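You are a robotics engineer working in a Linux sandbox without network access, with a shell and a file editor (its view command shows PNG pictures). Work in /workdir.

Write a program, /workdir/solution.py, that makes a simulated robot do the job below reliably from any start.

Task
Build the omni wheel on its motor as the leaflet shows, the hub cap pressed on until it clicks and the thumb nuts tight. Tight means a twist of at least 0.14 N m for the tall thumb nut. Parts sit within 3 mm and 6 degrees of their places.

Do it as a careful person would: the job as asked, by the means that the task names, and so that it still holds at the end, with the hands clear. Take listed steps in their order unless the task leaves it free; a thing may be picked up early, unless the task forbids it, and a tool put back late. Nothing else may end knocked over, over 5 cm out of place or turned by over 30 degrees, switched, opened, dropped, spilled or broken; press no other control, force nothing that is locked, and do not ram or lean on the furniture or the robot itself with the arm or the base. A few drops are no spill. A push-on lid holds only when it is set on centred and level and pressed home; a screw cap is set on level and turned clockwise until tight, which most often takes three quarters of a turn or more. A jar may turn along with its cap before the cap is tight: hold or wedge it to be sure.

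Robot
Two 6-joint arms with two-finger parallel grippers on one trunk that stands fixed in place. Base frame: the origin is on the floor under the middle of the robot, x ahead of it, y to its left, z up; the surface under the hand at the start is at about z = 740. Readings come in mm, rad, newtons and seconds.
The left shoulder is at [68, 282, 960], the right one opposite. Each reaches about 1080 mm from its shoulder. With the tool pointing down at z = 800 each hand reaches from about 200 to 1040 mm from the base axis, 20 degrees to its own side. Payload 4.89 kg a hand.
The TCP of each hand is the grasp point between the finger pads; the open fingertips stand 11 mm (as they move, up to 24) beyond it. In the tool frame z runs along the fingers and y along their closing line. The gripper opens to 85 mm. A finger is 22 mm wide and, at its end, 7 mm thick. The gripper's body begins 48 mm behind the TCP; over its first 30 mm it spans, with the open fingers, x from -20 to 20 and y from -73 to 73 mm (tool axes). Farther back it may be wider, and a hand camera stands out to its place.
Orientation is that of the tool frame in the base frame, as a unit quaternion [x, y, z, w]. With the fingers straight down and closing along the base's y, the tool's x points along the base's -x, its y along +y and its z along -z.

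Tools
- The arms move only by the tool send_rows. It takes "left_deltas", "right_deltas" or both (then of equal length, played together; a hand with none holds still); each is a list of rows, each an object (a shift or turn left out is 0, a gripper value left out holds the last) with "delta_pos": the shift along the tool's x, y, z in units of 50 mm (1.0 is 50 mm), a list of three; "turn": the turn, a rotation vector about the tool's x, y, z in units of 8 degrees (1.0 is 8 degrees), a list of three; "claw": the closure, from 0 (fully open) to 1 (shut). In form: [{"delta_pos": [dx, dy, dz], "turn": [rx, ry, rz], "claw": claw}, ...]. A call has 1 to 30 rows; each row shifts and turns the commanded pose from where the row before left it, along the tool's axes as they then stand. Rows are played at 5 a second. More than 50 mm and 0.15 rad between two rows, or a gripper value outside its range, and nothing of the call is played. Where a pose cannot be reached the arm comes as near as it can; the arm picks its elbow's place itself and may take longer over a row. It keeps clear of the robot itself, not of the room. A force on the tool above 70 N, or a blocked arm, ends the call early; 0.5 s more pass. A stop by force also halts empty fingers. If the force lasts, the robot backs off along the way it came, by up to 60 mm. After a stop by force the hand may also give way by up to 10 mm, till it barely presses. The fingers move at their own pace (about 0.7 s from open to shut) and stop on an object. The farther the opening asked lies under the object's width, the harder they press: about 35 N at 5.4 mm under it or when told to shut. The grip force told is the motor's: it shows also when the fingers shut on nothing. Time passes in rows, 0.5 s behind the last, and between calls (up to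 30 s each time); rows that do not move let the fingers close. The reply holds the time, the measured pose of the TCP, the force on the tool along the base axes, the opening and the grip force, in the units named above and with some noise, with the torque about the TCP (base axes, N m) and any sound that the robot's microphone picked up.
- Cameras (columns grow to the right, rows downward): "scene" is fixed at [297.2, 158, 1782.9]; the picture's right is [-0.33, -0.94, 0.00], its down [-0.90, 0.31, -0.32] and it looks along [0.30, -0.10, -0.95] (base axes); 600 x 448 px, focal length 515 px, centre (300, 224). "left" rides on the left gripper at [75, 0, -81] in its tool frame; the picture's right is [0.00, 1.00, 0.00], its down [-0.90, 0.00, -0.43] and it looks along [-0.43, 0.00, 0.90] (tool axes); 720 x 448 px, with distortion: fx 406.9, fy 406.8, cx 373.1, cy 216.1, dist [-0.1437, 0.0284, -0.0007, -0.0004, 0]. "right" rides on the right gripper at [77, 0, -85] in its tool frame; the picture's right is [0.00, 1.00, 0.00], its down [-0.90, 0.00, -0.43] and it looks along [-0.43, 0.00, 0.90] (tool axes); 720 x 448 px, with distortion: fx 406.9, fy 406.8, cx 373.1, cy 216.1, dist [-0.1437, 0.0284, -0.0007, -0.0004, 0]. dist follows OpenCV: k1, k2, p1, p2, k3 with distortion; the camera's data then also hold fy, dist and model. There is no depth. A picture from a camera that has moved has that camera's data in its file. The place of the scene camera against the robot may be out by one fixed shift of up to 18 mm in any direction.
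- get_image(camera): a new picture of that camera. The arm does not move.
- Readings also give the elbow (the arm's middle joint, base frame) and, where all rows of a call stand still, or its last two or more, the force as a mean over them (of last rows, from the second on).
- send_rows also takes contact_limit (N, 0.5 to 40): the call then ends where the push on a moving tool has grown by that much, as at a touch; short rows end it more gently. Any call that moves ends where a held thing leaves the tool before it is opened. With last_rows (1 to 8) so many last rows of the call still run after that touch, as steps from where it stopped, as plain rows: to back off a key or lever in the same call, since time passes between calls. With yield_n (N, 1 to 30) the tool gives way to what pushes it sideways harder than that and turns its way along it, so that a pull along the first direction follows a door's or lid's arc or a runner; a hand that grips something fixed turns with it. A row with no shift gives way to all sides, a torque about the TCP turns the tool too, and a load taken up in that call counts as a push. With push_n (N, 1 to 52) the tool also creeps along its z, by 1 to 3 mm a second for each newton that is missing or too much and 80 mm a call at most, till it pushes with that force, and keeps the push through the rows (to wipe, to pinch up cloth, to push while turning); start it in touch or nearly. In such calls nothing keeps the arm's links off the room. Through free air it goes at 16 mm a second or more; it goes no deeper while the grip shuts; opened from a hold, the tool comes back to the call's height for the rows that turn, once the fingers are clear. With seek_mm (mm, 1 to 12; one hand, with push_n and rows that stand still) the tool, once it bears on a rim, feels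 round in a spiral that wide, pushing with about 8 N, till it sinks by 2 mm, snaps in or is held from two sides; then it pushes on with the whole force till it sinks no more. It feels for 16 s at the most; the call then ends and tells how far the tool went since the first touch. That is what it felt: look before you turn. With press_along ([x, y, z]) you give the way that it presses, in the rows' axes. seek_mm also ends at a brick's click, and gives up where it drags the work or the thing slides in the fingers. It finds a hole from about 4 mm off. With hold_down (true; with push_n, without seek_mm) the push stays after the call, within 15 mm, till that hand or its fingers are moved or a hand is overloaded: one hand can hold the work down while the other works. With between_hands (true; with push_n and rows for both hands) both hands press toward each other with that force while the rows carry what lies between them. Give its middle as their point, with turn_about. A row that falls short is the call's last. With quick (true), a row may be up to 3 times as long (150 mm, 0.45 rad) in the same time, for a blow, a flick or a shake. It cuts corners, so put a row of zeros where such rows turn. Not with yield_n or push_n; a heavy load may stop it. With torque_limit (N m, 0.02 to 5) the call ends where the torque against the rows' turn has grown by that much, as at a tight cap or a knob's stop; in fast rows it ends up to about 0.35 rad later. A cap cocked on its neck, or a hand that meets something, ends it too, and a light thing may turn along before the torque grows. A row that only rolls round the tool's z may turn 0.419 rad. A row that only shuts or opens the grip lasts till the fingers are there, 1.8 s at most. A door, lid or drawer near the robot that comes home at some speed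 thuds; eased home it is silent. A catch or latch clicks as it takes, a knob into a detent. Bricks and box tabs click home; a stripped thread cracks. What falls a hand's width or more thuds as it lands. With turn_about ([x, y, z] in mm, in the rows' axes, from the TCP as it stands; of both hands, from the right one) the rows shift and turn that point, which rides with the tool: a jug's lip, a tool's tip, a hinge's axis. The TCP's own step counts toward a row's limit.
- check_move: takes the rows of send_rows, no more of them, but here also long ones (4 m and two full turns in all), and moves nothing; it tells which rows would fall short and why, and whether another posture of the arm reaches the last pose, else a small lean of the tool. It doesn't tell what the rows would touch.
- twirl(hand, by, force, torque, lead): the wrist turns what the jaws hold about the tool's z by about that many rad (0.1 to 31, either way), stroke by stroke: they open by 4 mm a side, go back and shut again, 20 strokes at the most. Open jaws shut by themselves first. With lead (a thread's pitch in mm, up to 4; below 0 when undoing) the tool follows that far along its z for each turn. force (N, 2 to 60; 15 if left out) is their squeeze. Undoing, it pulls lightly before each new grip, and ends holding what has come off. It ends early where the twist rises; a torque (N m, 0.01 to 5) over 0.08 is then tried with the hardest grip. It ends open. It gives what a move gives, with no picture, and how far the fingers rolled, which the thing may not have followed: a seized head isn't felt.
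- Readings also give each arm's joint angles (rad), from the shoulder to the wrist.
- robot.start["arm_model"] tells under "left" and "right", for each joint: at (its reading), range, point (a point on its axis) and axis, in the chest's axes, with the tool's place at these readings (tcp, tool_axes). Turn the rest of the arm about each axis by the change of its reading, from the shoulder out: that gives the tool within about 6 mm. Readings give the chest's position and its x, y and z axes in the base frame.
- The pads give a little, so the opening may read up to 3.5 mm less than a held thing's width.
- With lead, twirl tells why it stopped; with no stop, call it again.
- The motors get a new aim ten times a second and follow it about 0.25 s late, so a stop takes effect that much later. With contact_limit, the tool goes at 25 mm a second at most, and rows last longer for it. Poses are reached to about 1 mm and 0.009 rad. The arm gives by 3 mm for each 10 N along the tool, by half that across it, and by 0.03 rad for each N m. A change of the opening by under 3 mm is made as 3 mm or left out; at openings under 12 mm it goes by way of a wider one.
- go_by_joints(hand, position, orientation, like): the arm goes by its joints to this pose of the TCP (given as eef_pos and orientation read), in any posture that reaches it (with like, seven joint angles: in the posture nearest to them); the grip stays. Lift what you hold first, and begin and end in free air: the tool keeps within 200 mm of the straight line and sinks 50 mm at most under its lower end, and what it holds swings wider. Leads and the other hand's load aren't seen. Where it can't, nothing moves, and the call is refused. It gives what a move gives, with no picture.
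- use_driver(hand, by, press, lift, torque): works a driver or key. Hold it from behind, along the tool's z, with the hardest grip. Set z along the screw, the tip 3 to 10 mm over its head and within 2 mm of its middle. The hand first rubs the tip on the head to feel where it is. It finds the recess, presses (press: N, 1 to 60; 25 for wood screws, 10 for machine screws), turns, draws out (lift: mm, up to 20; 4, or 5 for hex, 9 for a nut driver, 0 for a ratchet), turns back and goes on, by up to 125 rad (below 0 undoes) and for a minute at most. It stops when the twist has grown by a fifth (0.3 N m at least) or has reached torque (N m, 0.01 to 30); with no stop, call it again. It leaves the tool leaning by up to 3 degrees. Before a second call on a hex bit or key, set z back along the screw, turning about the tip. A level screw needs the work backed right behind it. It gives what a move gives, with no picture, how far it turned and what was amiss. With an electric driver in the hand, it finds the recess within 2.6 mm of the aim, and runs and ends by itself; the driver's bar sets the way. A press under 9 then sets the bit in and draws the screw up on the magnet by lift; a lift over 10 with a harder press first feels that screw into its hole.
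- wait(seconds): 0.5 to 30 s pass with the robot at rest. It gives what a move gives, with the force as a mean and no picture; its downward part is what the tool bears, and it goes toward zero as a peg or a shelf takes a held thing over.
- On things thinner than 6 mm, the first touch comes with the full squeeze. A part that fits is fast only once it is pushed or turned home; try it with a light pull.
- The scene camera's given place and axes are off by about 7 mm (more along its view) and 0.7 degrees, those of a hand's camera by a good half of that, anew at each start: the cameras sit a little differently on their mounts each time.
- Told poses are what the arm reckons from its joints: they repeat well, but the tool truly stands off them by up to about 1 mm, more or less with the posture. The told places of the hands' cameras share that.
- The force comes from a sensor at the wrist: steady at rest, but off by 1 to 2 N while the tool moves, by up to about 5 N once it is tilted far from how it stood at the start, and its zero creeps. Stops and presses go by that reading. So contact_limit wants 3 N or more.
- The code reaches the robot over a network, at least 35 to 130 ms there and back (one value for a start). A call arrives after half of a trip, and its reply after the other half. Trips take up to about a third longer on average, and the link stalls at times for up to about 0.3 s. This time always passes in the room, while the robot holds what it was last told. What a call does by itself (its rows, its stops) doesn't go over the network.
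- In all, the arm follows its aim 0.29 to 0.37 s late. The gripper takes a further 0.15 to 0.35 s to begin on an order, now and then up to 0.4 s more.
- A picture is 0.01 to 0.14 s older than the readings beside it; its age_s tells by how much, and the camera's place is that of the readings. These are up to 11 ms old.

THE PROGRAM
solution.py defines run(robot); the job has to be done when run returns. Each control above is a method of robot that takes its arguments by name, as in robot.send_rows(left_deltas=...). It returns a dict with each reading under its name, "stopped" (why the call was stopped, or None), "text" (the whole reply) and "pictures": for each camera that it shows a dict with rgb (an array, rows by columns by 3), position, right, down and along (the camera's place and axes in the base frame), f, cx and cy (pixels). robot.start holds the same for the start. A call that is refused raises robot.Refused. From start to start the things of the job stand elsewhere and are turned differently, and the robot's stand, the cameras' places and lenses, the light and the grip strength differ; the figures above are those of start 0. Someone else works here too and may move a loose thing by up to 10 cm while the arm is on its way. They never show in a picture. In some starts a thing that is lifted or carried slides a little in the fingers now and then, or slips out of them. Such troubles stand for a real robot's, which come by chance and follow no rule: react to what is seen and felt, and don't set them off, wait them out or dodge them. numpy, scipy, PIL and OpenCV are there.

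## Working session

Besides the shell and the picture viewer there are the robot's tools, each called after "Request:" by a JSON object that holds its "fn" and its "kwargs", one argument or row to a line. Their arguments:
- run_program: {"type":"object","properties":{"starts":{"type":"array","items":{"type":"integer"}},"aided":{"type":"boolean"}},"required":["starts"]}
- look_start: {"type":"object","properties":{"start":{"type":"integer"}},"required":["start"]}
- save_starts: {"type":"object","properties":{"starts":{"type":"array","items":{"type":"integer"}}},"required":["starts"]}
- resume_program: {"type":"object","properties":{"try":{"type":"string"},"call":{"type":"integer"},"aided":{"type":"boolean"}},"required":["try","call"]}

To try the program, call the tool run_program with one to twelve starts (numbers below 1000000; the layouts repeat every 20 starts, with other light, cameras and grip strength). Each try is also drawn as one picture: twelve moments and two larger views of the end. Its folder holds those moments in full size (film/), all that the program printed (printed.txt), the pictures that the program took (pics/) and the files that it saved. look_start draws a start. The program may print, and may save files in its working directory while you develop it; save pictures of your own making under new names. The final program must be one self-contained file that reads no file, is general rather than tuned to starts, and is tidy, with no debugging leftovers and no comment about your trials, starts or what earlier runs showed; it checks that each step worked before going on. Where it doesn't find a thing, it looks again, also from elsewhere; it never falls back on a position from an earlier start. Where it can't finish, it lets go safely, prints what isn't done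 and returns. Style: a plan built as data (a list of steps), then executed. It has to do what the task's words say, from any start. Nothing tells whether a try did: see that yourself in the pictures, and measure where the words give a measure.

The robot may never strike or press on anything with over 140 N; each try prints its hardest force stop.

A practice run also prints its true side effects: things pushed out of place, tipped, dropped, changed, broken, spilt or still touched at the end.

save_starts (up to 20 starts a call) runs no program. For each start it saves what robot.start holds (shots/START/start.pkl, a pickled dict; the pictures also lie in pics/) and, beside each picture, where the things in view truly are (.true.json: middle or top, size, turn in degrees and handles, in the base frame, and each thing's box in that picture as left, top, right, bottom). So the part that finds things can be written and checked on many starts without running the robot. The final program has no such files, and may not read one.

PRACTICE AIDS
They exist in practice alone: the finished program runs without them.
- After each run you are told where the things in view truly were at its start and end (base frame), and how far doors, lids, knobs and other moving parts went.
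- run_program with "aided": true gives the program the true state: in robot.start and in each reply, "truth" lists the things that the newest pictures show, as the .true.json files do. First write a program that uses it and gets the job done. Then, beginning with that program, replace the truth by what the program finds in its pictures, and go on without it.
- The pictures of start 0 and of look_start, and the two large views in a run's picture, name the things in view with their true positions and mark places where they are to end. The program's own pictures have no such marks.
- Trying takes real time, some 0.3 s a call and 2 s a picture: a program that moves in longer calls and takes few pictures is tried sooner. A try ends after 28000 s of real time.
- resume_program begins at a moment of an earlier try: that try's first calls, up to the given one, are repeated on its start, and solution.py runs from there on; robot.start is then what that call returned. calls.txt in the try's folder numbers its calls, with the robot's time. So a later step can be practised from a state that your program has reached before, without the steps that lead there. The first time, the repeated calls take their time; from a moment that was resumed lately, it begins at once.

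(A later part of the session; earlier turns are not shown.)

View /workdir/tmp/sc0.png

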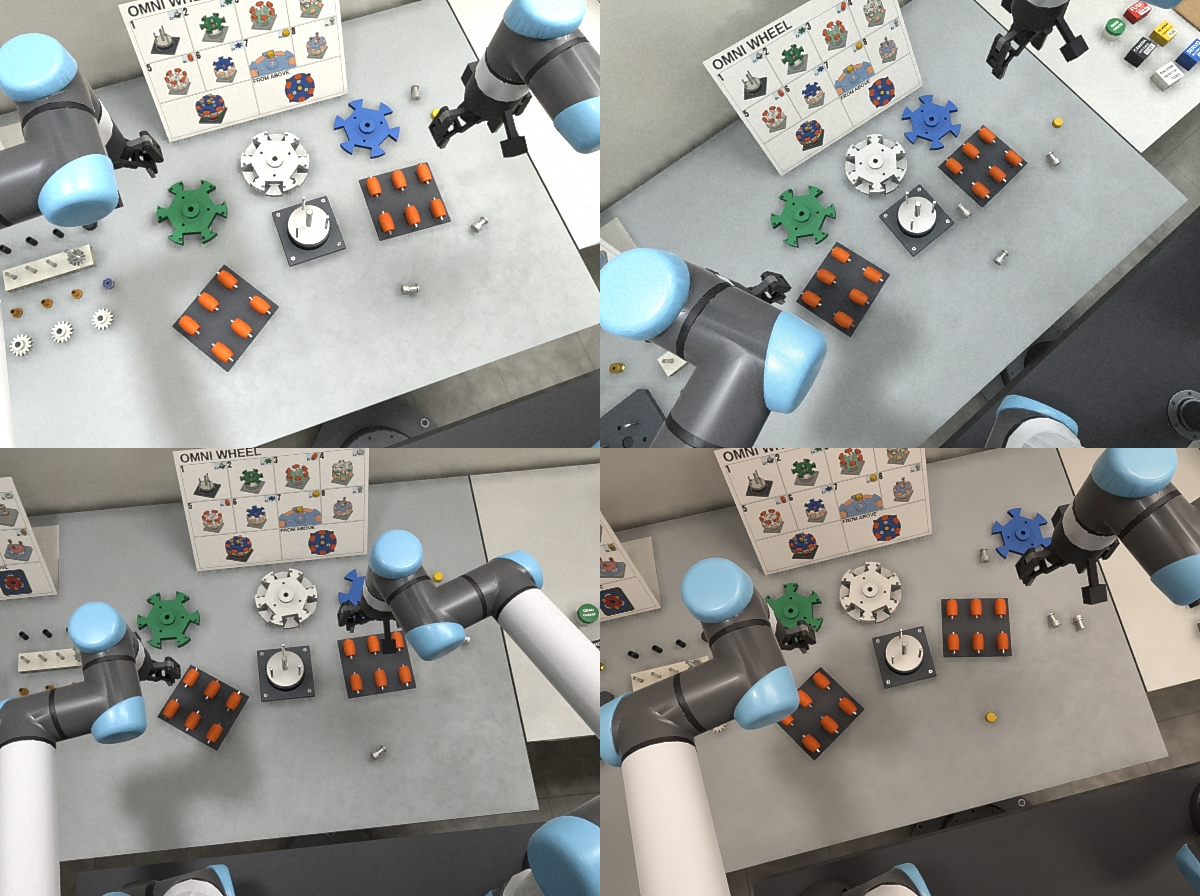

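View /workdir/tmp/sc1.png

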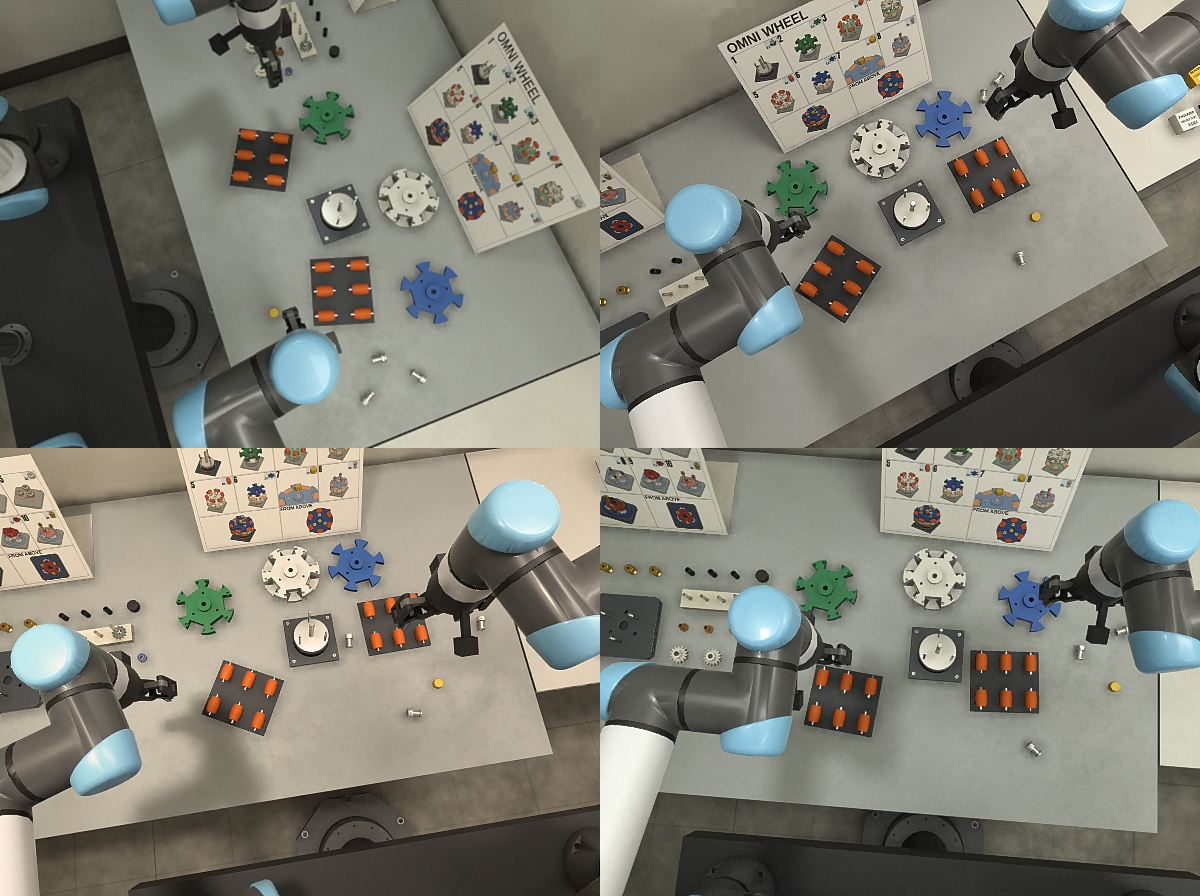

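View /workdir/tmp/sc2.png

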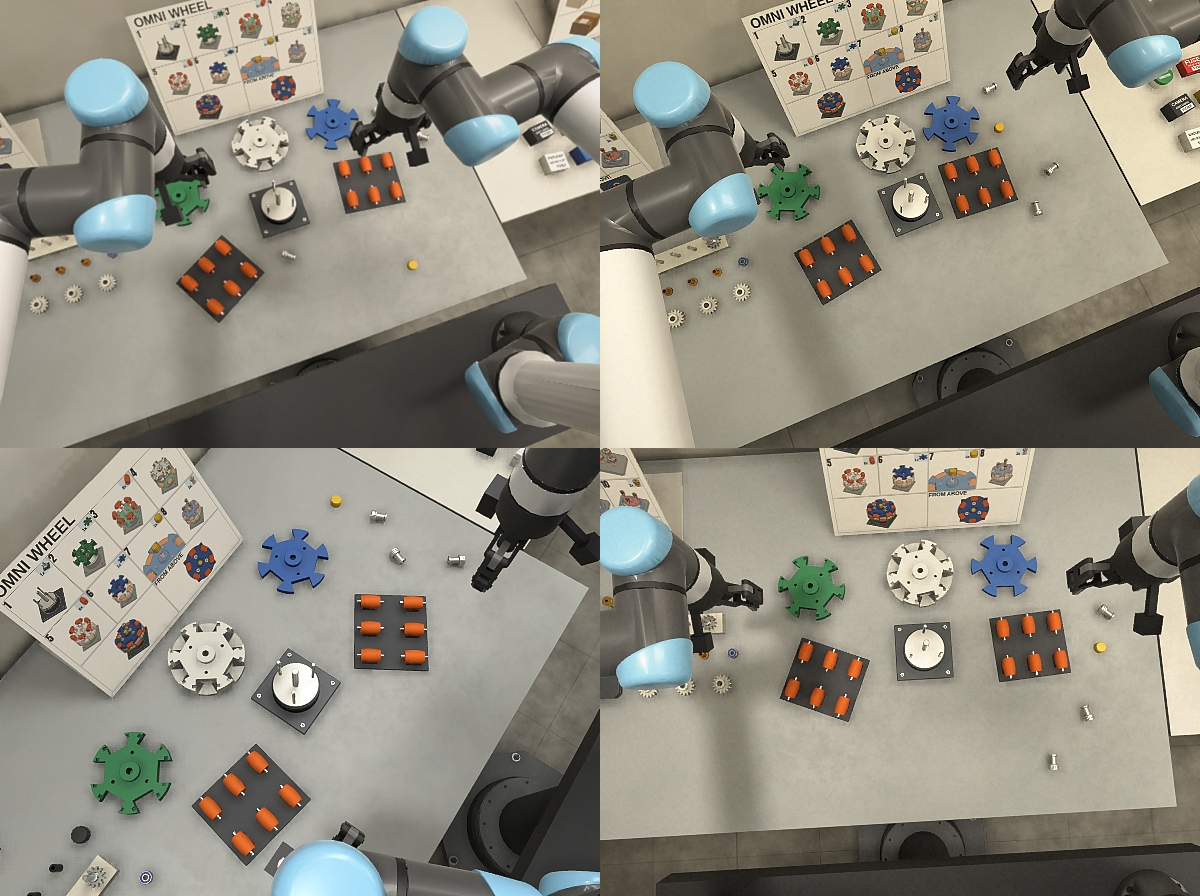

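View /workdir/tmp/sc3.png

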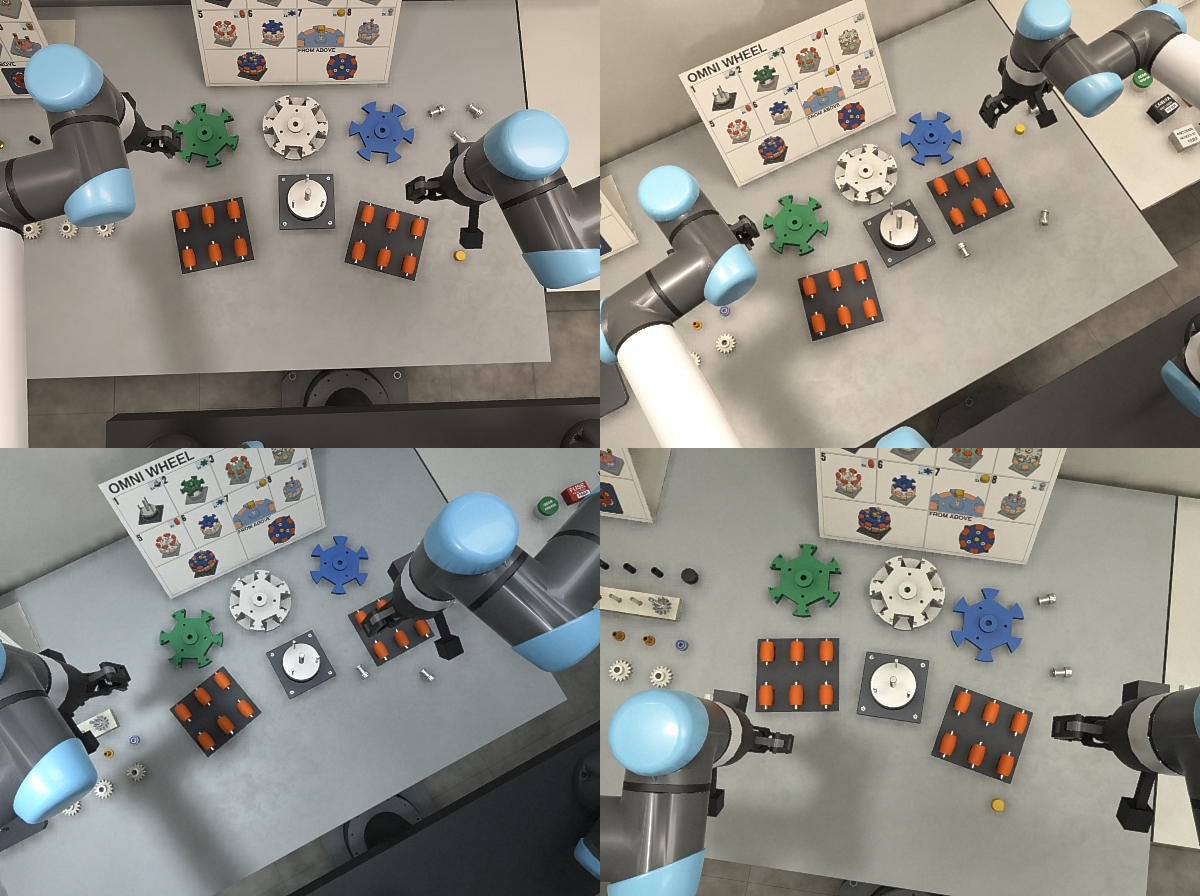

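View /workdir/tmp/sc4.png

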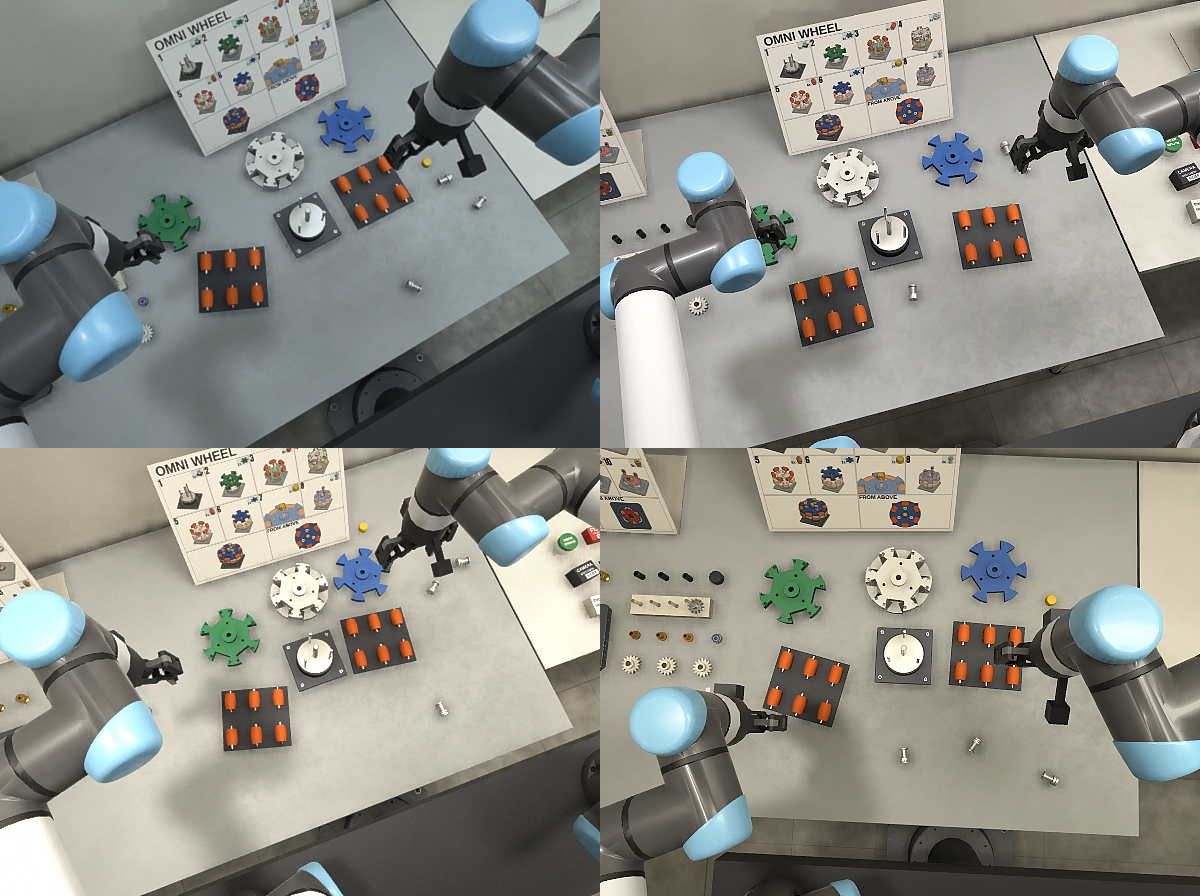

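```bash
cd /workdir; python3 -c "
import json,pickle
for s in range(20):
    seen={}
    for c in ['scene','left','right']:
        for t in json.load(open(f'shots/{s}/pics/000_{c}.true.json'))['things']:
            seen[(t['name'],tuple(t['centre']))]=t
    d=pickle.load(open(f'shots/{s}/start.pkl','rb'))
    print(s,'L',d['left_eef_pos'],'R',d['right_eef_pos'],d['chest position'], d['left_orientation'], d['right_orientation'])
    for k,t in seen.items():
        if 'roller' not in k[0]: print('   ',k,t['size'],t['yaw'],t['tilt'],t['foot_top_z'])
    print('    rollers',sorted(set(t['yaw'] for k,t in seen.items() if 'roller' in k[0])))
    print('   ',{c:(p['f'],p['cx'],p['cy'],p.get('dist'),p['rgb'].shape) for c,p in d['pictures'].items()})
"
```

```text
0 L [687.1, 323.3, 1039.2] R [594.2, -222.0, 1033.0] [-0.0, -0.1, 960.0] [0.0, 1.0, 0.0, 0.0] [0.0, 1.0, 0.0, 0.0]
    ('wheel disc', (720.0, 260.0, 753.0)) [141.0, 147.0, 26.0] -74.0 0 [740.0, 766.0]
    ('wheel disc', (771.0, 60.0, 758.0)) [147.0, 147.0, 36.0] -170.0 0 [740.0, 776.0]
    ('wheel disc', (793.0, -162.0, 750.0)) [147.0, 141.0, 21.0] 180.0 0 [740.0, 761.0]
    ('hub cap', (776.0, -325.0, 747.0)) [24.0, 24.0, 14.0] 1.0 0 [740.0, 753.0]
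    rollers [87.0, 124.0]
    {'scene': (514.7, 300.0, 224.0, None, (448, 600, 3)), 'right': (406.9, 373.1, 216.1, array([-0.1437,  0.0284, -0.0007, -0.0004,  0.    ]), (448, 720, 3)), 'left': (406.9, 373.1, 216.1, array([-0.1437,  0.0284, -0.0007, -0.0004,  0.    ]), (448, 720, 3))}
1 L [525.9, 488.4, 1058.2] R [597.5, -112.3, 1066.0] [-0.1, 0.0, 959.8] [-0.003, 1.0, 0.002, 0.002] [0.0, 1.0, 0.0, 0.0]
    ('wheel disc', (727.0, 335.0, 753.0)) [141.0, 147.0, 26.0] -90.0 0 [740.0, 766.0]
    ('wheel disc', (718.0, 128.0, 758.0)) [147.0, 147.0, 36.0] 84.0 0 [740.0, 776.0]
    ('wheel disc', (724.0, -49.0, 750.0)) [147.0, 141.0, 21.0] -90.0 0 [740.0, 761.0]
    ('hub cap', (525.0, -285.0, 747.0)) [24.0, 24.0, 14.0] 21.0 0 [740.0, 753.0]
    rollers [95.0, 109.0]
    {'scene': (436.8, 300.0, 224.0, None, (448, 600, 3)), 'right': (406.9, 373.1, 216.1, array([-0.1437,  0.0284, -0.0007, -0.0004,  0.    ]), (448, 720, 3)), 'left': (406.9, 373.1, 216.1, array([-0.1437,  0.0284, -0.0007, -0.0004,  0.    ]), (448, 720, 3))}
2 L [481.8, 351.7, 1019.0] R [553.5, -88.9, 1014.0] [0.1, 0.0, 960.0] [0.0, 1.0, 0.0, 0.0] [0.0, 1.0, 0.0, 0.0]
    ('wheel disc', (716.0, 354.0, 753.0)) [141.0, 147.0, 26.0] -61.0 0 [740.0, 766.0]
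    ('wheel disc', (739.0, 70.0, 758.0)) [147.0, 147.0, 36.0] -85.0 0 [740.0, 776.0]
    ('wheel disc', (732.0, -129.0, 750.0)) [147.0, 141.0, 21.0] -87.0 0 [740.0, 761.0]
    ('hub cap', (760.0, -303.0, 747.0)) [24.0, 24.0, 14.0] 75.0 0 [740.0, 753.0]
    rollers [55.0, 93.0]
    {'scene': (615.4, 300.0, 224.0, None, (448, 600, 3)), 'right': (406.9, 373.1, 216.1, array([-0.1437,  0.0284, -0.0007, -0.0004,  0.    ]), (448, 720, 3)), 'left': (406.9, 373.1, 216.1, array([-0.1437,  0.0284, -0.0007, -0.0004,  0.    ]), (448, 720, 3))}
3 L [544.6, 370.9, 1034.8] R [549.7, -109.6, 1093.8] [-0.0, -0.2, 960.1] [0.001, 1.0, -0.001, 0.0] [0.0, 1.0, 0.001, 0.001]
    ('wheel disc', (722.0, 371.0, 753.0)) [141.0, 147.0, 26.0] -98.0 0 [740.0, 766.0]
    ('wheel disc', (725.0, 180.0, 758.0)) [147.0, 147.0, 36.0] -79.0 0 [740.0, 776.0]
    ('wheel disc', (784.0, -217.0, 750.0)) [147.0, 141.0, 21.0] -2.0 0 [740.0, 761.0]
    ('hub cap', (371.0, -16.0, 747.0)) [24.0, 24.0, 14.0] -168.0 0 [740.0, 753.0]
    rollers [77.0, 122.0]
    {'scene': (481.9, 300.0, 224.0, None, (448, 600, 3)), 'right': (406.9, 373.1, 216.1, array([-0.1437,  0.0284, -0.0007, -0.0004,  0.    ]), (448, 720, 3)), 'left': (406.9, 373.1, 216.1, array([-0.1437,  0.0284, -0.0007, -0.0004,  0.    ]), (448, 720, 3))}
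4 L [636.2, 329.0, 1004.1] R [514.7, -221.9, 1002.5] [-0.1, -0.1, 960.0] [0.0, 1.0, 0.0, 0.0] [0.0, 1.0, 0.0, 0.0]
    ('wheel disc', (772.0, 294.0, 753.0)) [141.0, 147.0, 26.0] -94.0 0 [740.0, 766.0]
    ('wheel disc', (882.0, 15.0, 758.0)) [147.0, 147.0, 36.0] -94.0 0 [740.0, 776.0]
    ('wheel disc', (845.0, -218.0, 750.0)) [147.0, 141.0, 21.0] -96.0 0 [740.0, 761.0]
    ('hub cap', (475.0, -133.0, 747.0)) [24.0, 24.0, 14.0] 119.0 0 [740.0, 753.0]
    rollers [63.0, 73.0]
    {'scene': (419.1, 300.0, 224.0, None, (448, 600, 3)), 'right': (406.9, 373.1, 216.1, array([-0.1437,  0.0284, -0.0007, -0.0004,  0.    ]), (448, 720, 3)), 'left': (406.9, 373.1, 216.1, array([-0.1437,  0.0284, -0.0007, -0.0004,  0.    ]), (448, 720, 3))}
5 L [623.9, 311.1, 1039.2] R [647.1, -189.2, 1057.8] [0.1, 0.0, 959.8] [0.0, 1.0, 0.0, 0.001] [0.0, 1.0, 0.0, 0.0]
    ('wheel disc', (788.0, 260.0, 753.0)) [141.0, 147.0, 26.0] -87.0 0 [740.0, 766.0]
    ('wheel disc', (781.0, 35.0, 758.0)) [147.0, 147.0, 36.0] -99.0 0 [740.0, 776.0]
    ('wheel disc', (779.0, -146.0, 750.0)) [147.0, 141.0, 21.0] -90.0 0 [740.0, 761.0]
    ('hub cap', (454.0, -224.0, 747.0)) [24.0, 24.0, 14.0] -96.0 0 [740.0, 753.0]
    rollers [89.0, 120.0]
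    {'scene': (430.8, 300.0, 224.0, None, (448, 600, 3)), 'right': (406.9, 373.1, 216.1, array([-0.1437,  0.0284, -0.0007, -0.0004,  0.    ]), (448, 720, 3)), 'left': (406.9, 373.1, 216.1, array([-0.1437,  0.0284, -0.0007, -0.0004,  0.    ]), (448, 720, 3))}
6 L [510.9, 426.1, 1004.0] R [553.8, -86.6, 1084.7] [-0.2, -0.1, 960.1] [-0.001, 1.0, 0.0, 0.0] [0.0, 1.0, 0.0, 0.0]
    ('wheel disc', (784.0, 341.0, 753.0)) [141.0, 147.0, 26.0] -89.0 0 [740.0, 766.0]
    ('wheel disc', (837.0, 112.0, 758.0)) [147.0, 147.0, 36.0] -90.0 0 [740.0, 776.0]
    ('wheel disc', (840.0, -61.0, 750.0)) [147.0, 141.0, 21.0] -82.0 0 [740.0, 761.0]
    ('hub cap', (497.0, -198.0, 747.0)) [24.0, 24.0, 14.0] 162.0 0 [740.0, 753.0]
    rollers [62.0, 91.0]
    {'scene': (413.3, 300.0, 224.0, None, (448, 600, 3)), 'right': (406.9, 373.1, 216.1, array([-0.1437,  0.0284, -0.0007, -0.0004,  0.    ]), (448, 720, 3)), 'left': (406.9, 373.1, 216.1, array([-0.1437,  0.0284, -0.0007, -0.0004,  0.    ]), (448, 720, 3))}
7 L [532.7, 272.5, 1012.2] R [667.2, -180.3, 1017.2] [-0.0, -0.0, 960.1] [0.0, 1.0, 0.0, 0.0] [0.0, 1.0, 0.0, -0.001]
    ('wheel disc', (740.0, 313.0, 753.0)) [141.0, 147.0, 26.0] 110.0 0 [740.0, 766.0]
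    ('wheel disc', (786.0, 58.0, 758.0)) [147.0, 147.0, 36.0] -90.0 0 [740.0, 776.0]
    ('wheel disc', (751.0, -172.0, 750.0)) [147.0, 141.0, 21.0] -103.0 0 [740.0, 761.0]
    ('hub cap', (561.0, -376.0, 747.0)) [24.0, 24.0, 14.0] -87.0 0 [740.0, 753.0]
    rollers [84.0, 93.0]
    {'scene': (451.3, 300.0, 224.0, None, (448, 600, 3)), 'right': (406.9, 373.1, 216.1, array([-0.1437,  0.0284, -0.0007, -0.0004,  0.    ]), (448, 720, 3)), 'left': (406.9, 373.1, 216.1, array([-0.1437,  0.0284, -0.0007, -0.0004,  0.    ]), (448, 720, 3))}
8 L [534.5, 168.9, 1081.0] R [517.8, -214.7, 1044.5] [-0.2, -0.1, 959.9] [0.0, 1.0, 0.0, 0.0] [0.0, 1.0, 0.0, 0.0]
    ('wheel disc', (661.0, 218.0, 753.0)) [141.0, 147.0, 26.0] -155.0 0 [740.0, 766.0]
    ('wheel disc', (738.0, -19.0, 758.0)) [147.0, 147.0, 36.0] -97.0 0 [740.0, 776.0]
    ('wheel disc', (737.0, -220.0, 750.0)) [147.0, 141.0, 21.0] -83.0 0 [740.0, 761.0]
    ('hub cap', (312.0, -273.0, 747.0)) [24.0, 24.0, 14.0] 105.0 0 [740.0, 753.0]
    rollers [83.0, 120.0]
    {'scene': (415.5, 300.0, 224.0, None, (448, 600, 3)), 'right': (406.9, 373.1, 216.1, array([-0.1437,  0.0284, -0.0007, -0.0004,  0.    ]), (448, 720, 3)), 'left': (406.9, 373.1, 216.1, array([-0.1437,  0.0284, -0.0007, -0.0004,  0.    ]), (448, 720, 3))}
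9 L [702.1, 307.6, 1031.9] R [694.0, -256.8, 1003.7] [0.1, -0.0, 959.8] [0.0, 1.0, -0.001, 0.001] [0.0, 1.0, 0.0, 0.0]
    ('wheel disc', (745.0, 302.0, 753.0)) [141.0, 147.0, 26.0] -83.0 0 [740.0, 766.0]
    ('wheel disc', (768.0, 38.0, 758.0)) [147.0, 147.0, 36.0] -96.0 0 [740.0, 776.0]
    ('wheel disc', (761.0, -136.0, 750.0)) [147.0, 141.0, 21.0] -88.0 0 [740.0, 761.0]
    ('hub cap', (705.0, -244.0, 747.0)) [24.0, 24.0, 14.0] -129.0 0 [740.0, 753.0]
    rollers [86.0, 99.0]
    {'scene': (425.6, 300.0, 224.0, None, (448, 600, 3)), 'right': (406.9, 373.1, 216.1, array([-0.1437,  0.0284, -0.0007, -0.0004,  0.    ]), (448, 720, 3)), 'left': (406.9, 373.1, 216.1, array([-0.1437,  0.0284, -0.0007, -0.0004,  0.    ]), (448, 720, 3))}
10 L [442.1, 447.5, 1079.0] R [473.5, -31.3, 1098.1] [0.1, 0.0, 959.8] [-0.001, 1.0, 0.0, 0.0] [-0.001, 1.0, 0.0, 0.001]
    ('wheel disc', (810.0, 487.0, 753.0)) [141.0, 147.0, 26.0] 96.0 0 [740.0, 766.0]
    ('wheel disc', (832.0, 234.0, 758.0)) [147.0, 147.0, 36.0] -82.0 0 [740.0, 776.0]
    ('wheel disc', (820.0, -36.0, 750.0)) [147.0, 141.0, 21.0] 173.0 0 [740.0, 761.0]
    ('hub cap', (827.0, -207.0, 747.0)) [24.0, 24.0, 14.0] 139.0 0 [740.0, 753.0]
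    rollers [80.0, 123.0]
    {'scene': (556.2, 300.0, 224.0, None, (448, 600, 3)), 'right': (406.9, 373.1, 216.1, array([-0.1437,  0.0284, -0.0007, -0.0004,  0.    ]), (448, 720, 3)), 'left': (406.9, 373.1, 216.1, array([-0.1437,  0.0284, -0.0007, -0.0004,  0.    ]), (448, 720, 3))}
11 L [664.2, 331.0, 997.8] R [639.1, -270.8, 1082.4] [-0.2, 0.2, 960.0] [0.0, 1.0, 0.0, 0.0] [0.0, 1.0, 0.0, 0.0]
    ('wheel disc', (761.0, 230.0, 753.0)) [141.0, 147.0, 26.0] 109.0 0 [740.0, 766.0]
    ('wheel disc', (779.0, -12.0, 758.0)) [147.0, 147.0, 36.0] -80.0 0 [740.0, 776.0]
    ('wheel disc', (789.0, -202.0, 750.0)) [147.0, 141.0, 21.0] -92.0 0 [740.0, 761.0]
    ('hub cap', (592.0, -399.0, 747.0)) [24.0, 24.0, 14.0] -88.0 0 [740.0, 753.0]
    rollers [68.0, 94.0]
    {'scene': (466.8, 300.0, 224.0, None, (448, 600, 3)), 'right': (406.9, 373.1, 216.1, array([-0.1437,  0.0284, -0.0007, -0.0004,  0.    ]), (448, 720, 3)), 'left': (406.9, 373.1, 216.1, array([-0.1437,  0.0284, -0.0007, -0.0004,  0.    ]), (448, 720, 3))}
12 L [646.1, 423.1, 1017.9] R [555.6, -76.6, 1031.2] [0.0, -0.0, 960.0] [0.0, 1.0, 0.0, -0.001] [0.0, 1.0, 0.0, 0.0]
    ('wheel disc', (763.0, 364.0, 753.0)) [141.0, 147.0, 26.0] -76.0 0 [740.0, 766.0]
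    ('wheel disc', (776.0, 160.0, 758.0)) [147.0, 147.0, 36.0] -96.0 0 [740.0, 776.0]
    ('wheel disc', (762.0, -37.0, 750.0)) [147.0, 141.0, 21.0] -99.0 0 [740.0, 761.0]
    ('hub cap', (475.0, -195.0, 747.0)) [24.0, 24.0, 14.0] 173.0 0 [740.0, 753.0]
    rollers [73.0, 100.0]
    {'scene': (479.4, 300.0, 224.0, None, (448, 600, 3)), 'right': (406.9, 373.1, 216.1, array([-0.1437,  0.0284, -0.0007, -0.0004,  0.    ]), (448, 720, 3)), 'left': (406.9, 373.1, 216.1, array([-0.1437,  0.0284, -0.0007, -0.0004,  0.    ]), (448, 720, 3))}
13 L [622.5, 381.5, 1040.0] R [632.1, -221.3, 1030.4] [-0.0, -0.0, 959.8] [0.0, 1.0, 0.0, 0.0] [0.0, 1.0, 0.0, 0.0]
    ('wheel disc', (733.0, 239.0, 753.0)) [141.0, 147.0, 26.0] -95.0 0 [740.0, 766.0]
    ('wheel disc', (768.0, 41.0, 758.0)) [147.0, 147.0, 36.0] -96.0 0 [740.0, 776.0]
    ('wheel disc', (782.0, -143.0, 750.0)) [147.0, 141.0, 21.0] 5.0 0 [740.0, 761.0]
    ('hub cap', (702.0, -346.0, 747.0)) [24.0, 24.0, 14.0] 74.0 0 [740.0, 753.0]
    rollers [78.0, 87.0]
    {'scene': (615.4, 300.0, 224.0, None, (448, 600, 3)), 'right': (406.9, 373.1, 216.1, array([-0.1437,  0.0284, -0.0007, -0.0004,  0.    ]), (448, 720, 3)), 'left': (406.9, 373.1, 216.1, array([-0.1437,  0.0284, -0.0007, -0.0004,  0.    ]), (448, 720, 3))}
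14 L [660.7, 383.0, 1072.1] R [550.9, -104.9, 1093.5] [0.0, 0.1, 959.9] [0.0, 1.0, 0.0, 0.0] [0.0, 1.0, 0.0, 0.0]
    ('wheel disc', (779.0, 241.0, 753.0)) [141.0, 147.0, 26.0] -89.0 0 [740.0, 766.0]
    ('wheel disc', (784.0, 57.0, 758.0)) [147.0, 147.0, 36.0] -91.0 0 [740.0, 776.0]
    ('wheel disc', (780.0, -157.0, 750.0)) [147.0, 141.0, 21.0] 90.0 0 [740.0, 761.0]
    ('hub cap', (652.0, -368.0, 747.0)) [24.0, 24.0, 14.0] -158.0 0 [740.0, 753.0]
    rollers [91.0, 103.0]
    {'scene': (434.7, 300.0, 224.0, None, (448, 600, 3)), 'right': (406.9, 373.1, 216.1, array([-0.1437,  0.0284, -0.0007, -0.0004,  0.    ]), (448, 720, 3)), 'left': (406.9, 373.1, 216.1, array([-0.1437,  0.0284, -0.0007, -0.0004,  0.    ]), (448, 720, 3))}
15 L [524.5, 330.4, 994.2] R [590.8, -128.2, 1100.7] [0.1, -0.0, 960.0] [0.0, 1.0, 0.0, -0.001] [0.0, 1.0, 0.0, 0.0]
    ('wheel disc', (840.0, 345.0, 753.0)) [141.0, 147.0, 26.0] 95.0 0 [740.0, 766.0]
    ('wheel disc', (843.0, 141.0, 758.0)) [147.0, 147.0, 36.0] -89.0 0 [740.0, 776.0]
    ('wheel disc', (805.0, -25.0, 750.0)) [147.0, 141.0, 21.0] -178.0 0 [740.0, 761.0]
    ('hub cap', (465.0, -87.0, 747.0)) [24.0, 24.0, 14.0] -155.0 0 [740.0, 753.0]
    rollers [79.0, 99.0]
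    {'scene': (512.1, 300.0, 224.0, None, (448, 600, 3)), 'right': (406.9, 373.1, 216.1, array([-0.1437,  0.0284, -0.0007, -0.0004,  0.    ]), (448, 720, 3)), 'left': (406.9, 373.1, 216.1, array([-0.1437,  0.0284, -0.0007, -0.0004,  0.    ]), (448, 720, 3))}
16 L [596.1, 374.2, 1075.9] R [544.7, -132.1, 1090.5] [0.0, -0.1, 960.1] [0.0, 1.0, 0.0, 0.0] [0.0, 1.0, 0.001, 0.0]
    ('wheel disc', (768.0, 330.0, 753.0)) [141.0, 147.0, 26.0] -91.0 0 [740.0, 766.0]
    ('wheel disc', (787.0, 32.0, 758.0)) [147.0, 147.0, 36.0] 83.0 0 [740.0, 776.0]
    ('wheel disc', (788.0, -176.0, 750.0)) [147.0, 141.0, 21.0] -81.0 0 [740.0, 761.0]
    ('hub cap', (602.0, -304.0, 747.0)) [24.0, 24.0, 14.0] 76.0 0 [740.0, 753.0]
    rollers [67.0, 89.0]
    {'scene': (422.5, 300.0, 224.0, None, (448, 600, 3)), 'right': (406.9, 373.1, 216.1, array([-0.1437,  0.0284, -0.0007, -0.0004,  0.    ]), (448, 720, 3)), 'left': (406.9, 373.1, 216.1, array([-0.1437,  0.0284, -0.0007, -0.0004,  0.    ]), (448, 720, 3))}
17 L [593.6, 365.8, 1005.9] R [596.3, -193.1, 1080.7] [0.1, -0.0, 960.1] [-0.001, 1.0, 0.0, -0.001] [0.0, 1.0, 0.0, -0.001]
    ('wheel disc', (737.0, 366.0, 753.0)) [141.0, 147.0, 26.0] -90.0 0 [740.0, 766.0]
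    ('wheel disc', (834.0, 148.0, 758.0)) [147.0, 147.0, 36.0] -88.0 0 [740.0, 776.0]
    ('wheel disc', (823.0, -109.0, 750.0)) [147.0, 141.0, 21.0] -96.0 0 [740.0, 761.0]
    ('hub cap', (817.0, -304.0, 747.0)) [24.0, 24.0, 14.0] 52.0 0 [740.0, 753.0]
    rollers [83.0, 91.0]
    {'scene': (615.4, 300.0, 224.0, None, (448, 600, 3)), 'right': (406.9, 373.1, 216.1, array([-0.1437,  0.0284, -0.0007, -0.0004,  0.    ]), (448, 720, 3)), 'left': (406.9, 373.1, 216.1, array([-0.1437,  0.0284, -0.0007, -0.0004,  0.    ]), (448, 720, 3))}
18 L [524.7, 405.3, 1082.8] R [626.2, -125.2, 997.0] [-0.2, 0.1, 959.9] [0.001, 1.0, -0.001, 0.001] [0.0, 1.0, 0.0, 0.0]
    ('wheel disc', (682.0, 266.0, 753.0)) [141.0, 147.0, 26.0] -99.0 0 [740.0, 766.0]
    ('wheel disc', (734.0, 64.0, 758.0)) [147.0, 147.0, 36.0] -88.0 0 [740.0, 776.0]
    ('wheel disc', (727.0, -105.0, 750.0)) [147.0, 141.0, 21.0] -90.0 0 [740.0, 761.0]
    ('hub cap', (853.0, -160.0, 747.0)) [24.0, 24.0, 14.0] -151.0 0 [740.0, 753.0]
    rollers [75.0, 82.0]
    {'scene': (424.8, 300.0, 224.0, None, (448, 600, 3)), 'right': (406.9, 373.1, 216.1, array([-0.1437,  0.0284, -0.0007, -0.0004,  0.    ]), (448, 720, 3)), 'left': (406.9, 373.1, 216.1, array([-0.1437,  0.0284, -0.0007, -0.0004,  0.    ]), (448, 720, 3))}
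19 L [447.1, 442.5, 993.5] R [560.3, -17.0, 1070.0] [0.0, -0.1, 960.0] [0.0, 1.0, 0.0, -0.001] [-0.001, 1.0, 0.001, 0.0]
    ('wheel disc', (740.0, 447.0, 753.0)) [141.0, 147.0, 26.0] -100.0 0 [740.0, 766.0]
    ('wheel disc', (774.0, 210.0, 758.0)) [147.0, 147.0, 36.0] -95.0 0 [740.0, 776.0]
    ('wheel disc', (807.0, -4.0, 750.0)) [147.0, 141.0, 21.0] -85.0 0 [740.0, 761.0]
    ('hub cap', (746.0, -134.0, 747.0)) [24.0, 24.0, 14.0] -97.0 0 [740.0, 753.0]
    rollers [77.0, 88.0]
    {'scene': (479.8, 300.0, 224.0, None, (448, 600, 3)), 'right': (406.9, 373.1, 216.1, array([-0.1437,  0.0284, -0.0007, -0.0004,  0.    ]), (448, 720, 3)), 'left': (406.9, 373.1, 216.1, array([-0.1437,  0.0284, -0.0007, -0.0004,  0.    ]), (448, 720, 3))}
```

```bash
cd /workdir; cat > lib.py <<'EOF'
import numpy as np, cv2, pickle
from scipy.spatial.transform import Rotation as Rot
def ray(p,u,v):
    if 'dist' in p:
        K=np.array([[p['f'],0,p['cx']],[0,p['fy'],p['cy']],[0,0,1]])
        x,y=cv2.undistortPointsIter(np.array([[[u,v]]],float),K,np.array(p['dist'],float),None,None,(3,50,1e-9))[0,0] if hasattr(cv2,'undistortPointsIter') else cv2.undistortPoints(np.array([[[u,v]]],float),K,np.array(p['dist'],float))[0,0]
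    else:
        x,y=(u-p['cx'])/p['f'],(v-p['cy'])/p['f']
    return x*np.array(p['right'])+y*np.array(p['down'])+np.array(p['along'])
def onz(p,u,v,z):
    d=ray(p,u,v); o=np.array(p['position']); return o+d*(z-o[2])/d[2]
EOF
python3 -c "
from lib import *
print(cv2.__version__); import scipy; print(scipy.__version__, np.__version__)
d=pickle.load(open('shots/0/start.pkl','rb'))
p=d['pictures']['scene']
for uv,z in [((168,141),740),((347,97),740),((309,231),760),((415,93),750),((479,225),750),((409,289),750),((275,165),770)]: print(uv,onz(p,*uv,z))
"
```

```text
4.12.0
1.16.1 2.3.5
(168, 141) [908.80272365 261.29102908 740.        ]
(347, 97) [ 883.23588435 -160.74574029  740.        ]
(309, 231) [597.8719587   33.94778988 760.        ]
(415, 93) [ 836.12104789 -309.90059602  750.        ]
(479, 225) [ 495.76094918 -311.18748183  750.        ]
(409, 289) [ 417.90484881 -117.97837458  750.        ]
(275, 165) [759.72538122  54.78465608 770.        ]
```

```bash
cd /workdir; cat > base.py <<'EOF'
import numpy as np, cv2, pickle
from scipy.spatial.transform import Rotation as Rot
DOWN=np.diag([-1.,1.,-1.])
def Rz(a): return Rot.from_euler('z',a,degrees=True).as_matrix()
def Ry(a): return Rot.from_euler('y',a,degrees=True).as_matrix()
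def Rx(a): return Rot.from_euler('x',a,degrees=True).as_matrix()
class Rig:
    def __init__(s,robot):
        s.r=robot; s.last=robot.start; s.shots=[]
    def pose(s,h):
        return np.array(s.last[h+'_eef_pos'],float),Rot.from_quat(s.last[h+'_orientation']).as_matrix()
    def rows(s,p0,R0,p1,R1,step=45.,ang=0.14,claw=None):
        rv=Rot.from_matrix(R0.T@R1).as_rotvec()
        n=max(1,int(np.ceil(max(np.linalg.norm(p1-p0)/step,np.linalg.norm(rv)/ang))))
        out=[]
        for i in range(n):
            R=R0@Rot.from_rotvec(rv*i/n).as_matrix()
            row={'delta_pos':(R.T@(p1-p0)/n/50).tolist(),'turn':(np.degrees(rv)/n/8).tolist()}
            if claw is not None: row['claw']=claw
            out.append(row)
        return out
    def send(s,h,rows,**k):
        s.last=s.r.send_rows(**{h+'_deltas':rows},**k); return s.last
    def go(s,h,p,R=None,step=45.,claw=None,**k):
        p0,R0=s.pose(h)
        if R is None: R=R0
        rows=s.rows(p0,R0,np.array(p,float),R,step,claw=claw)
        for i in range(0,len(rows),30):
            s.send(h,rows[i:i+30],**k)
            if s.last['stopped']: print('STOP',s.last['stopped']);break
        return s.last
    def snap(s,h,tag=''):
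        r=s.r.get_image(camera=h)
        p=dict(r['pictures'][h]); p['tag']=tag
        if h!='scene': p['tcp'],p['R']=s.pose(h)
        p['truth']=r.get('truth')
        s.shots.append(p); return p
    def view(s,h,target,dist,yaw,pitch,tag=''):
        # pitch: angle of the optical axis from straight down
        R=Rz(yaw)@Ry(-(pitch-25.5))@DOWN
        along=R@np.array([-0.4304,0,0.9027])
        cam=np.array(target,float)-along*dist
        p=cam-R@np.array([76,0,-83.])
        s.go(h,p,R)
        print(tag,'asked',p.round(1),'got',s.last[h+'_eef_pos'])
        return s.snap(h,tag)
EOF
cat > ex1.py <<'EOF'
def run(robot):
    g=Rig(robot)
    r=g.go('left',[500,520,1050],DOWN)
    print(r['text']); print(r.keys(), r['pictures'].keys())
    r=robot.get_image(camera='right'); print(r['text'], r.keys())
    g.view('right',[980,40,830],330,0,45,'leaf')
    for y in (-80,50,170):
        g.view('right',[1030,y,900],200,0,45,'leaf')
        g.view('right',[960,y,820],200,0,45,'leaf')
    g.go('right',[700,0,1000],DOWN)
    for name,t in [('green',(720,260,755)),('white',(771,60,765)),('blue',(793,-162,755))]:
        g.view('right',t,230,0,10,name)
        g.view('right',t,200,0,45,name)
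    g.go('right',[600,0,1000],DOWN)
    g.view('right',(600,35,800),240,0,10,'motor')
    g.view('right',(600,35,800),240,0,50,'motor')
    g.go('right',[500,-100,1000],DOWN)
    for name,t in [('nut',(420,-118,750)),('nut',(497,-311,750)),('cap',(776,-325,750)),('roll',(564,-176,758))]:
        g.view('right',t,170,0,25,name)
        g.view('right',t,180,0,50,name)
    g.snap('scene')
    pickle.dump(g.shots,open('shots.pkl','wb'))
EOF
cat base.py ex1.py > solution.py
```

```text
(no output)
```

Request:
{"fn": "run_program", "kwargs": {
  "starts": [0],
  "aided": true
}}

```text
start 0: the program ran to its end; ended at 49 s after 52 calls; force stops 0; side effects: none; picture: runs/002_start0/film.png
truly, at the start (base frame, mm): wheel disc middle [720.0, 260.0, 753.0], turned -74.0 degrees; wheel disc middle [771.0, 60.0, 758.0], turned -170.0 degrees; wheel disc middle [793.0, -162.0, 750.0], turned 180.0 degrees; wheel roller middle [420.0, 277.0, 758.0], turned 124.0 degrees; wheel roller middle [452.0, 229.0, 758.0], turned 124.0 degrees; wheel roller middle [484.0, 182.0, 758.0], turned 124.0 degrees; wheel roller middle [490.0, 324.0, 758.0], turned 124.0 degrees; wheel roller middle [522.0, 277.0, 758.0], turned 124.0 degrees; wheel roller middle [554.0, 229.0, 758.0], turned 124.0 degrees; wheel roller middle [566.0, -119.0, 758.0], turned 87.0 degrees; wheel roller middle [564.0, -176.0, 758.0], turned 87.0 degrees; wheel roller middle [561.0, -233.0, 758.0], turned 87.0 degrees; wheel roller middle [650.0, -122.0, 758.0], turned 87.0 degrees; wheel roller middle [647.0, -179.0, 758.0], turned 87.0 degrees; wheel roller middle [645.0, -236.0, 758.0], turned 87.0 degrees; hub cap middle [776.0, -325.0, 747.0], turned 1.0 degrees
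truly, at the end (base frame, mm): wheel disc middle [720.0, 260.0, 753.0], turned -74.0 degrees; wheel disc middle [771.0, 60.0, 758.0], turned -170.0 degrees; wheel disc middle [793.0, -162.0, 750.0], turned 180.0 degrees; wheel roller middle [420.0, 277.0, 758.0], turned 124.0 degrees; wheel roller middle [452.0, 229.0, 758.0], turned 124.0 degrees; wheel roller middle [484.0, 182.0, 758.0], turned 124.0 degrees; wheel roller middle [490.0, 324.0, 758.0], turned 124.0 degrees; wheel roller middle [522.0, 277.0, 758.0], turned 124.0 degrees; wheel roller middle [554.0, 229.0, 758.0], turned 124.0 degrees; wheel roller middle [566.0, -119.0, 758.0], turned 87.0 degrees; wheel roller middle [564.0, -176.0, 758.0], turned 87.0 degrees; wheel roller middle [561.0, -233.0, 758.0], turned 87.0 degrees; wheel roller middle [650.0, -122.0, 758.0], turned 87.0 degrees; wheel roller middle [647.0, -179.0, 758.0], turned 87.0 degrees; wheel roller middle [645.0, -236.0, 758.0], turned 87.0 degrees; hub cap middle [776.0, -325.0, 747.0], turned 1.0 degrees
eft_ft_torque: [0.06, -0.03, 0.0]
left_width: 85.1
left_grasp_force: 0.0
left_joint angles: [-0.527, -0.12, 0.0, 1.925, 1.805, 1.567, -0.527]
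left_elbow: [19.1, 388.0, 1382.1]
right_eef_pos: [594.2, -221.9, 1033.0]
right_orientation: [0.0, 1.0, 0.0, 0.0]
right_ft_force: [0.3, 0.0, 0.5]
right_ft_torque: [-0.01, 0.04, -0.01]
right_width: 85.1
right_grasp_force: 0.1
right_joint angles: [0.117, 0.178, 0.0, 1.658, 1.836, 1.571, 0.117]
right_elbow: [134.0, -404.1, 1378.0]
left joints allow a turn about the tool's z of: [2.443, -3.491]
chest position: [-0.1, -0.1, 960.0]
chest axes: [[1.0, 0.0001, 0.0], [-0.0001, 1.0, 0.0], [0.0, 0.0, 1.0]]
dict_keys(['stopped', 'text', 'time', 'left_eef_pos', 'left_orientation', 'left_ft_force', 'left_ft_torque', 'left_width', 'left_grasp_force', 'left_joint angles', 'left_elbow', 'right_eef_pos', 'right_orientation', 'right_ft_force', 'right_ft_torque', 'right_width', 'right_grasp_force', 'right_joint angles', 'right_elbow', "left joints allow a turn about the tool's z of", 'chest position', 'chest axes', 'truth', 'pictures']) dict_keys([])
taken dict_keys(['stopped', 'text', 'taken', 'truth', 'pictures'])
leaf asked [ 846.    40.  1010.5] got [845.6, 40.0, 1010.4]
leaf asked [987.9 -80.  988.6] got [950.0, -50.5, 993.0]
leaf asked [917.9 -80.  908.6] got [917.8, -79.4, 909.1]
leaf asked [987.9  50.  988.6] got [948.8, -20.0, 945.5]
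leaf asked [917.9  50.  908.6] got [918.1, 49.8, 909.4]
leaf asked [987.9 170.  988.6] got [918.9, 51.5, 909.6]
leaf asked [917.9 170.  908.6] got [917.5, 54.5, 908.8]
green asked [731.1 260.  881.2] got [715.7, 147.4, 932.4]
green asked [677.9 260.  843.6] got [678.5, 259.9, 843.6]
white asked [782.1  60.  891.2] got [767.3, 83.7, 885.2]
white asked [728.9  60.  853.6] got [728.7, 59.8, 853.6]
blue asked [ 804.1 -162.   881.2] got [802.8, -161.3, 882.2]
blue asked [ 750.9 -162.   843.6] got [751.4, -161.8, 843.5]
motor asked [609.4  35.  936.1] got [608.3, 35.4, 936.1]
motor asked [519.7  35.  910.3] got [520.5, 34.9, 910.5]
nut asked [ 423.4 -118.   820.4] got [422.6, -118.6, 820.6]
nut asked [ 385.7 -118.   821.7] got [385.9, -117.1, 822.0]
nut asked [ 500.4 -311.   820.4] got [500.1, -312.5, 819.5]
nut asked [ 462.7 -311.   821.7] got [462.9, -309.8, 822.5]
cap asked [ 779.4 -325.   820.4] got [779.6, -324.5, 820.5]
cap asked [ 741.7 -325.   821.7] got [741.7, -325.8, 821.9]
roll asked [ 567.4 -176.   828.4] got [566.5, -176.1, 828.7]
roll asked [ 529.7 -176.   829.7] got [529.8, -175.8, 830.8]
```

```bash
cd /workdir; ls -R runs | head -80; cat runs/002_start0/calls.txt | cut -c1-200 | head -60; head -30 runs/002_start0/printed.txt
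```

```text
runs:
002_start0

runs/002_start0:
calls.txt
film
film.png
pics
printed.txt
shots.pkl
solution.py

runs/002_start0/film:
00_0s.png
01_5s.png
02_11s.png
03_17s.png
04_23s.png
05_29s.png
06_29s.png
07_35s.png
08_41s.png
09_47s.png
10_49s.png
11_49s.png

runs/002_start0/pics:
000_left.json
000_left.png
000_right.json
000_right.png
000_scene.json
000_scene.png
002_right.json
002_right.png
004_right.json
004_right.png
007_right.json
007_right.png
009_right.json
009_right.png
011_right.json
011_right.png
014_right.json
014_right.png
016_right.json
016_right.png
018_right.json
018_right.png
022_right.json
022_right.png
024_right.json
024_right.png
026_right.json
026_right.png
029_right.json
029_right.png
031_right.json
031_right.png
033_right.json
033_right.png
037_right.json
037_right.png
039_right.json
039_right.png
043_right.json
043_right.png
045_right.json
045_right.png
047_right.json
047_right.png
050_right.json
050_right.png
052_right.json
052_right.png
054_right.json
054_right.png
057_right.json
057_right.png
059_right.json
1 2.1 s send_rows
2 2.2 s get_image
3 5.0 s send_rows
4 5.0 s get_image
5 6.7 s send_rows
6 6.8 s get_image
7 8.2 s send_rows
8 8.3 s get_image
9 9.6 s send_rows
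10 9.7 s get_image
11 10.8 s send_rows
12 11.0 s get_image
13 11.9 s send_rows
14 12.0 s get_image
15 13.0 s send_rows
16 13.1 s get_image
17 15.2 s send_rows
18 17.0 s send_rows
19 17.1 s get_image
20 18.7 s send_rows
21 18.8 s get_image
22 21.0 s send_rows
23 21.1 s get_image
24 22.8 s send_rows
25 22.9 s get_image
26 24.9 s send_rows
27 25.0 s get_image
28 26.7 s send_rows
29 26.8 s get_image
30 29.0 s send_rows
31 30.1 s send_rows
32 30.2 s get_image
33 32.0 s send_rows
34 32.1 s get_image
35 33.7 s send_rows
36 35.4 s send_rows
37 35.5 s get_image
38 37.1 s send_rows
39 37.2 s get_image
40 39.1 s send_rows
41 39.2 s get_image
42 40.8 s send_rows
43 40.9 s get_image
44 43.2 s send_rows
45 43.3 s get_image
46 44.9 s send_rows
47 45.0 s get_image
48 47.0 s send_rows
49 47.1 s get_image
50 48.6 s send_rows
51 48.8 s get_image
52 48.9 s get_image
time: 2.1
left_eef_pos: [499.9, 519.9, 1049.7]
left_orientation: [0.0, 1.0, -0.002, 0.002]
left_ft_force: [-0.2, -0.3, 0.1]
left_ft_torque: [0.06, -0.03, 0.0]
left_width: 85.1
left_grasp_force: 0.0
left_joint angles: [-0.527, -0.12, 0.0, 1.925, 1.805, 1.567, -0.527]
left_elbow: [19.1, 388.0, 1382.1]
right_eef_pos: [594.2, -221.9, 1033.0]
right_orientation: [0.0, 1.0, 0.0, 0.0]
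right_ft_force: [0.3, 0.0, 0.5]
right_ft_torque: [-0.01, 0.04, -0.01]
right_width: 85.1
right_grasp_force: 0.1
right_joint angles: [0.117, 0.178, 0.0, 1.658, 1.836, 1.571, 0.117]
right_elbow: [134.0, -404.1, 1378.0]
left joints allow a turn about the tool's z of: [2.443, -3.491]
chest position: [-0.1, -0.1, 960.0]
chest axes: [[1.0, 0.0001, 0.0], [-0.0001, 1.0, 0.0], [0.0, 0.0, 1.0]]
dict_keys(['stopped', 'text', 'time', 'left_eef_pos', 'left_orientation', 'left_ft_force', 'left_ft_torque', 'left_width', 'left_grasp_force', 'left_joint angles', 'left_elbow', 'right_eef_pos', 'right_orientation', 'right_ft_force', 'right_ft_torque', 'right_width', 'right_grasp_force', 'right_joint angles', 'right_elbow', "left joints allow a turn about the tool's z of", 'chest position', 'chest axes', 'truth', 'pictures']) dict_keys([])
taken dict_keys(['stopped', 'text', 'taken', 'truth', 'pictures'])
leaf asked [ 846.    40.  1010.5] got [845.6, 40.0, 1010.4]
leaf asked [987.9 -80.  988.6] got [950.0, -50.5, 993.0]
leaf asked [917.9 -80.  908.6] got [917.8, -79.4, 909.1]
leaf asked [987.9  50.  988.6] got [948.8, -20.0, 945.5]
leaf asked [917.9  50.  908.6] got [918.1, 49.8, 909.4]
leaf asked [987.9 170.  988.6] got [918.9, 51.5, 909.6]
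leaf asked [917.9 170.  908.6] got [917.5, 54.5, 908.8]
green asked [731.1 260.  881.2] got [715.7, 147.4, 932.4]
```

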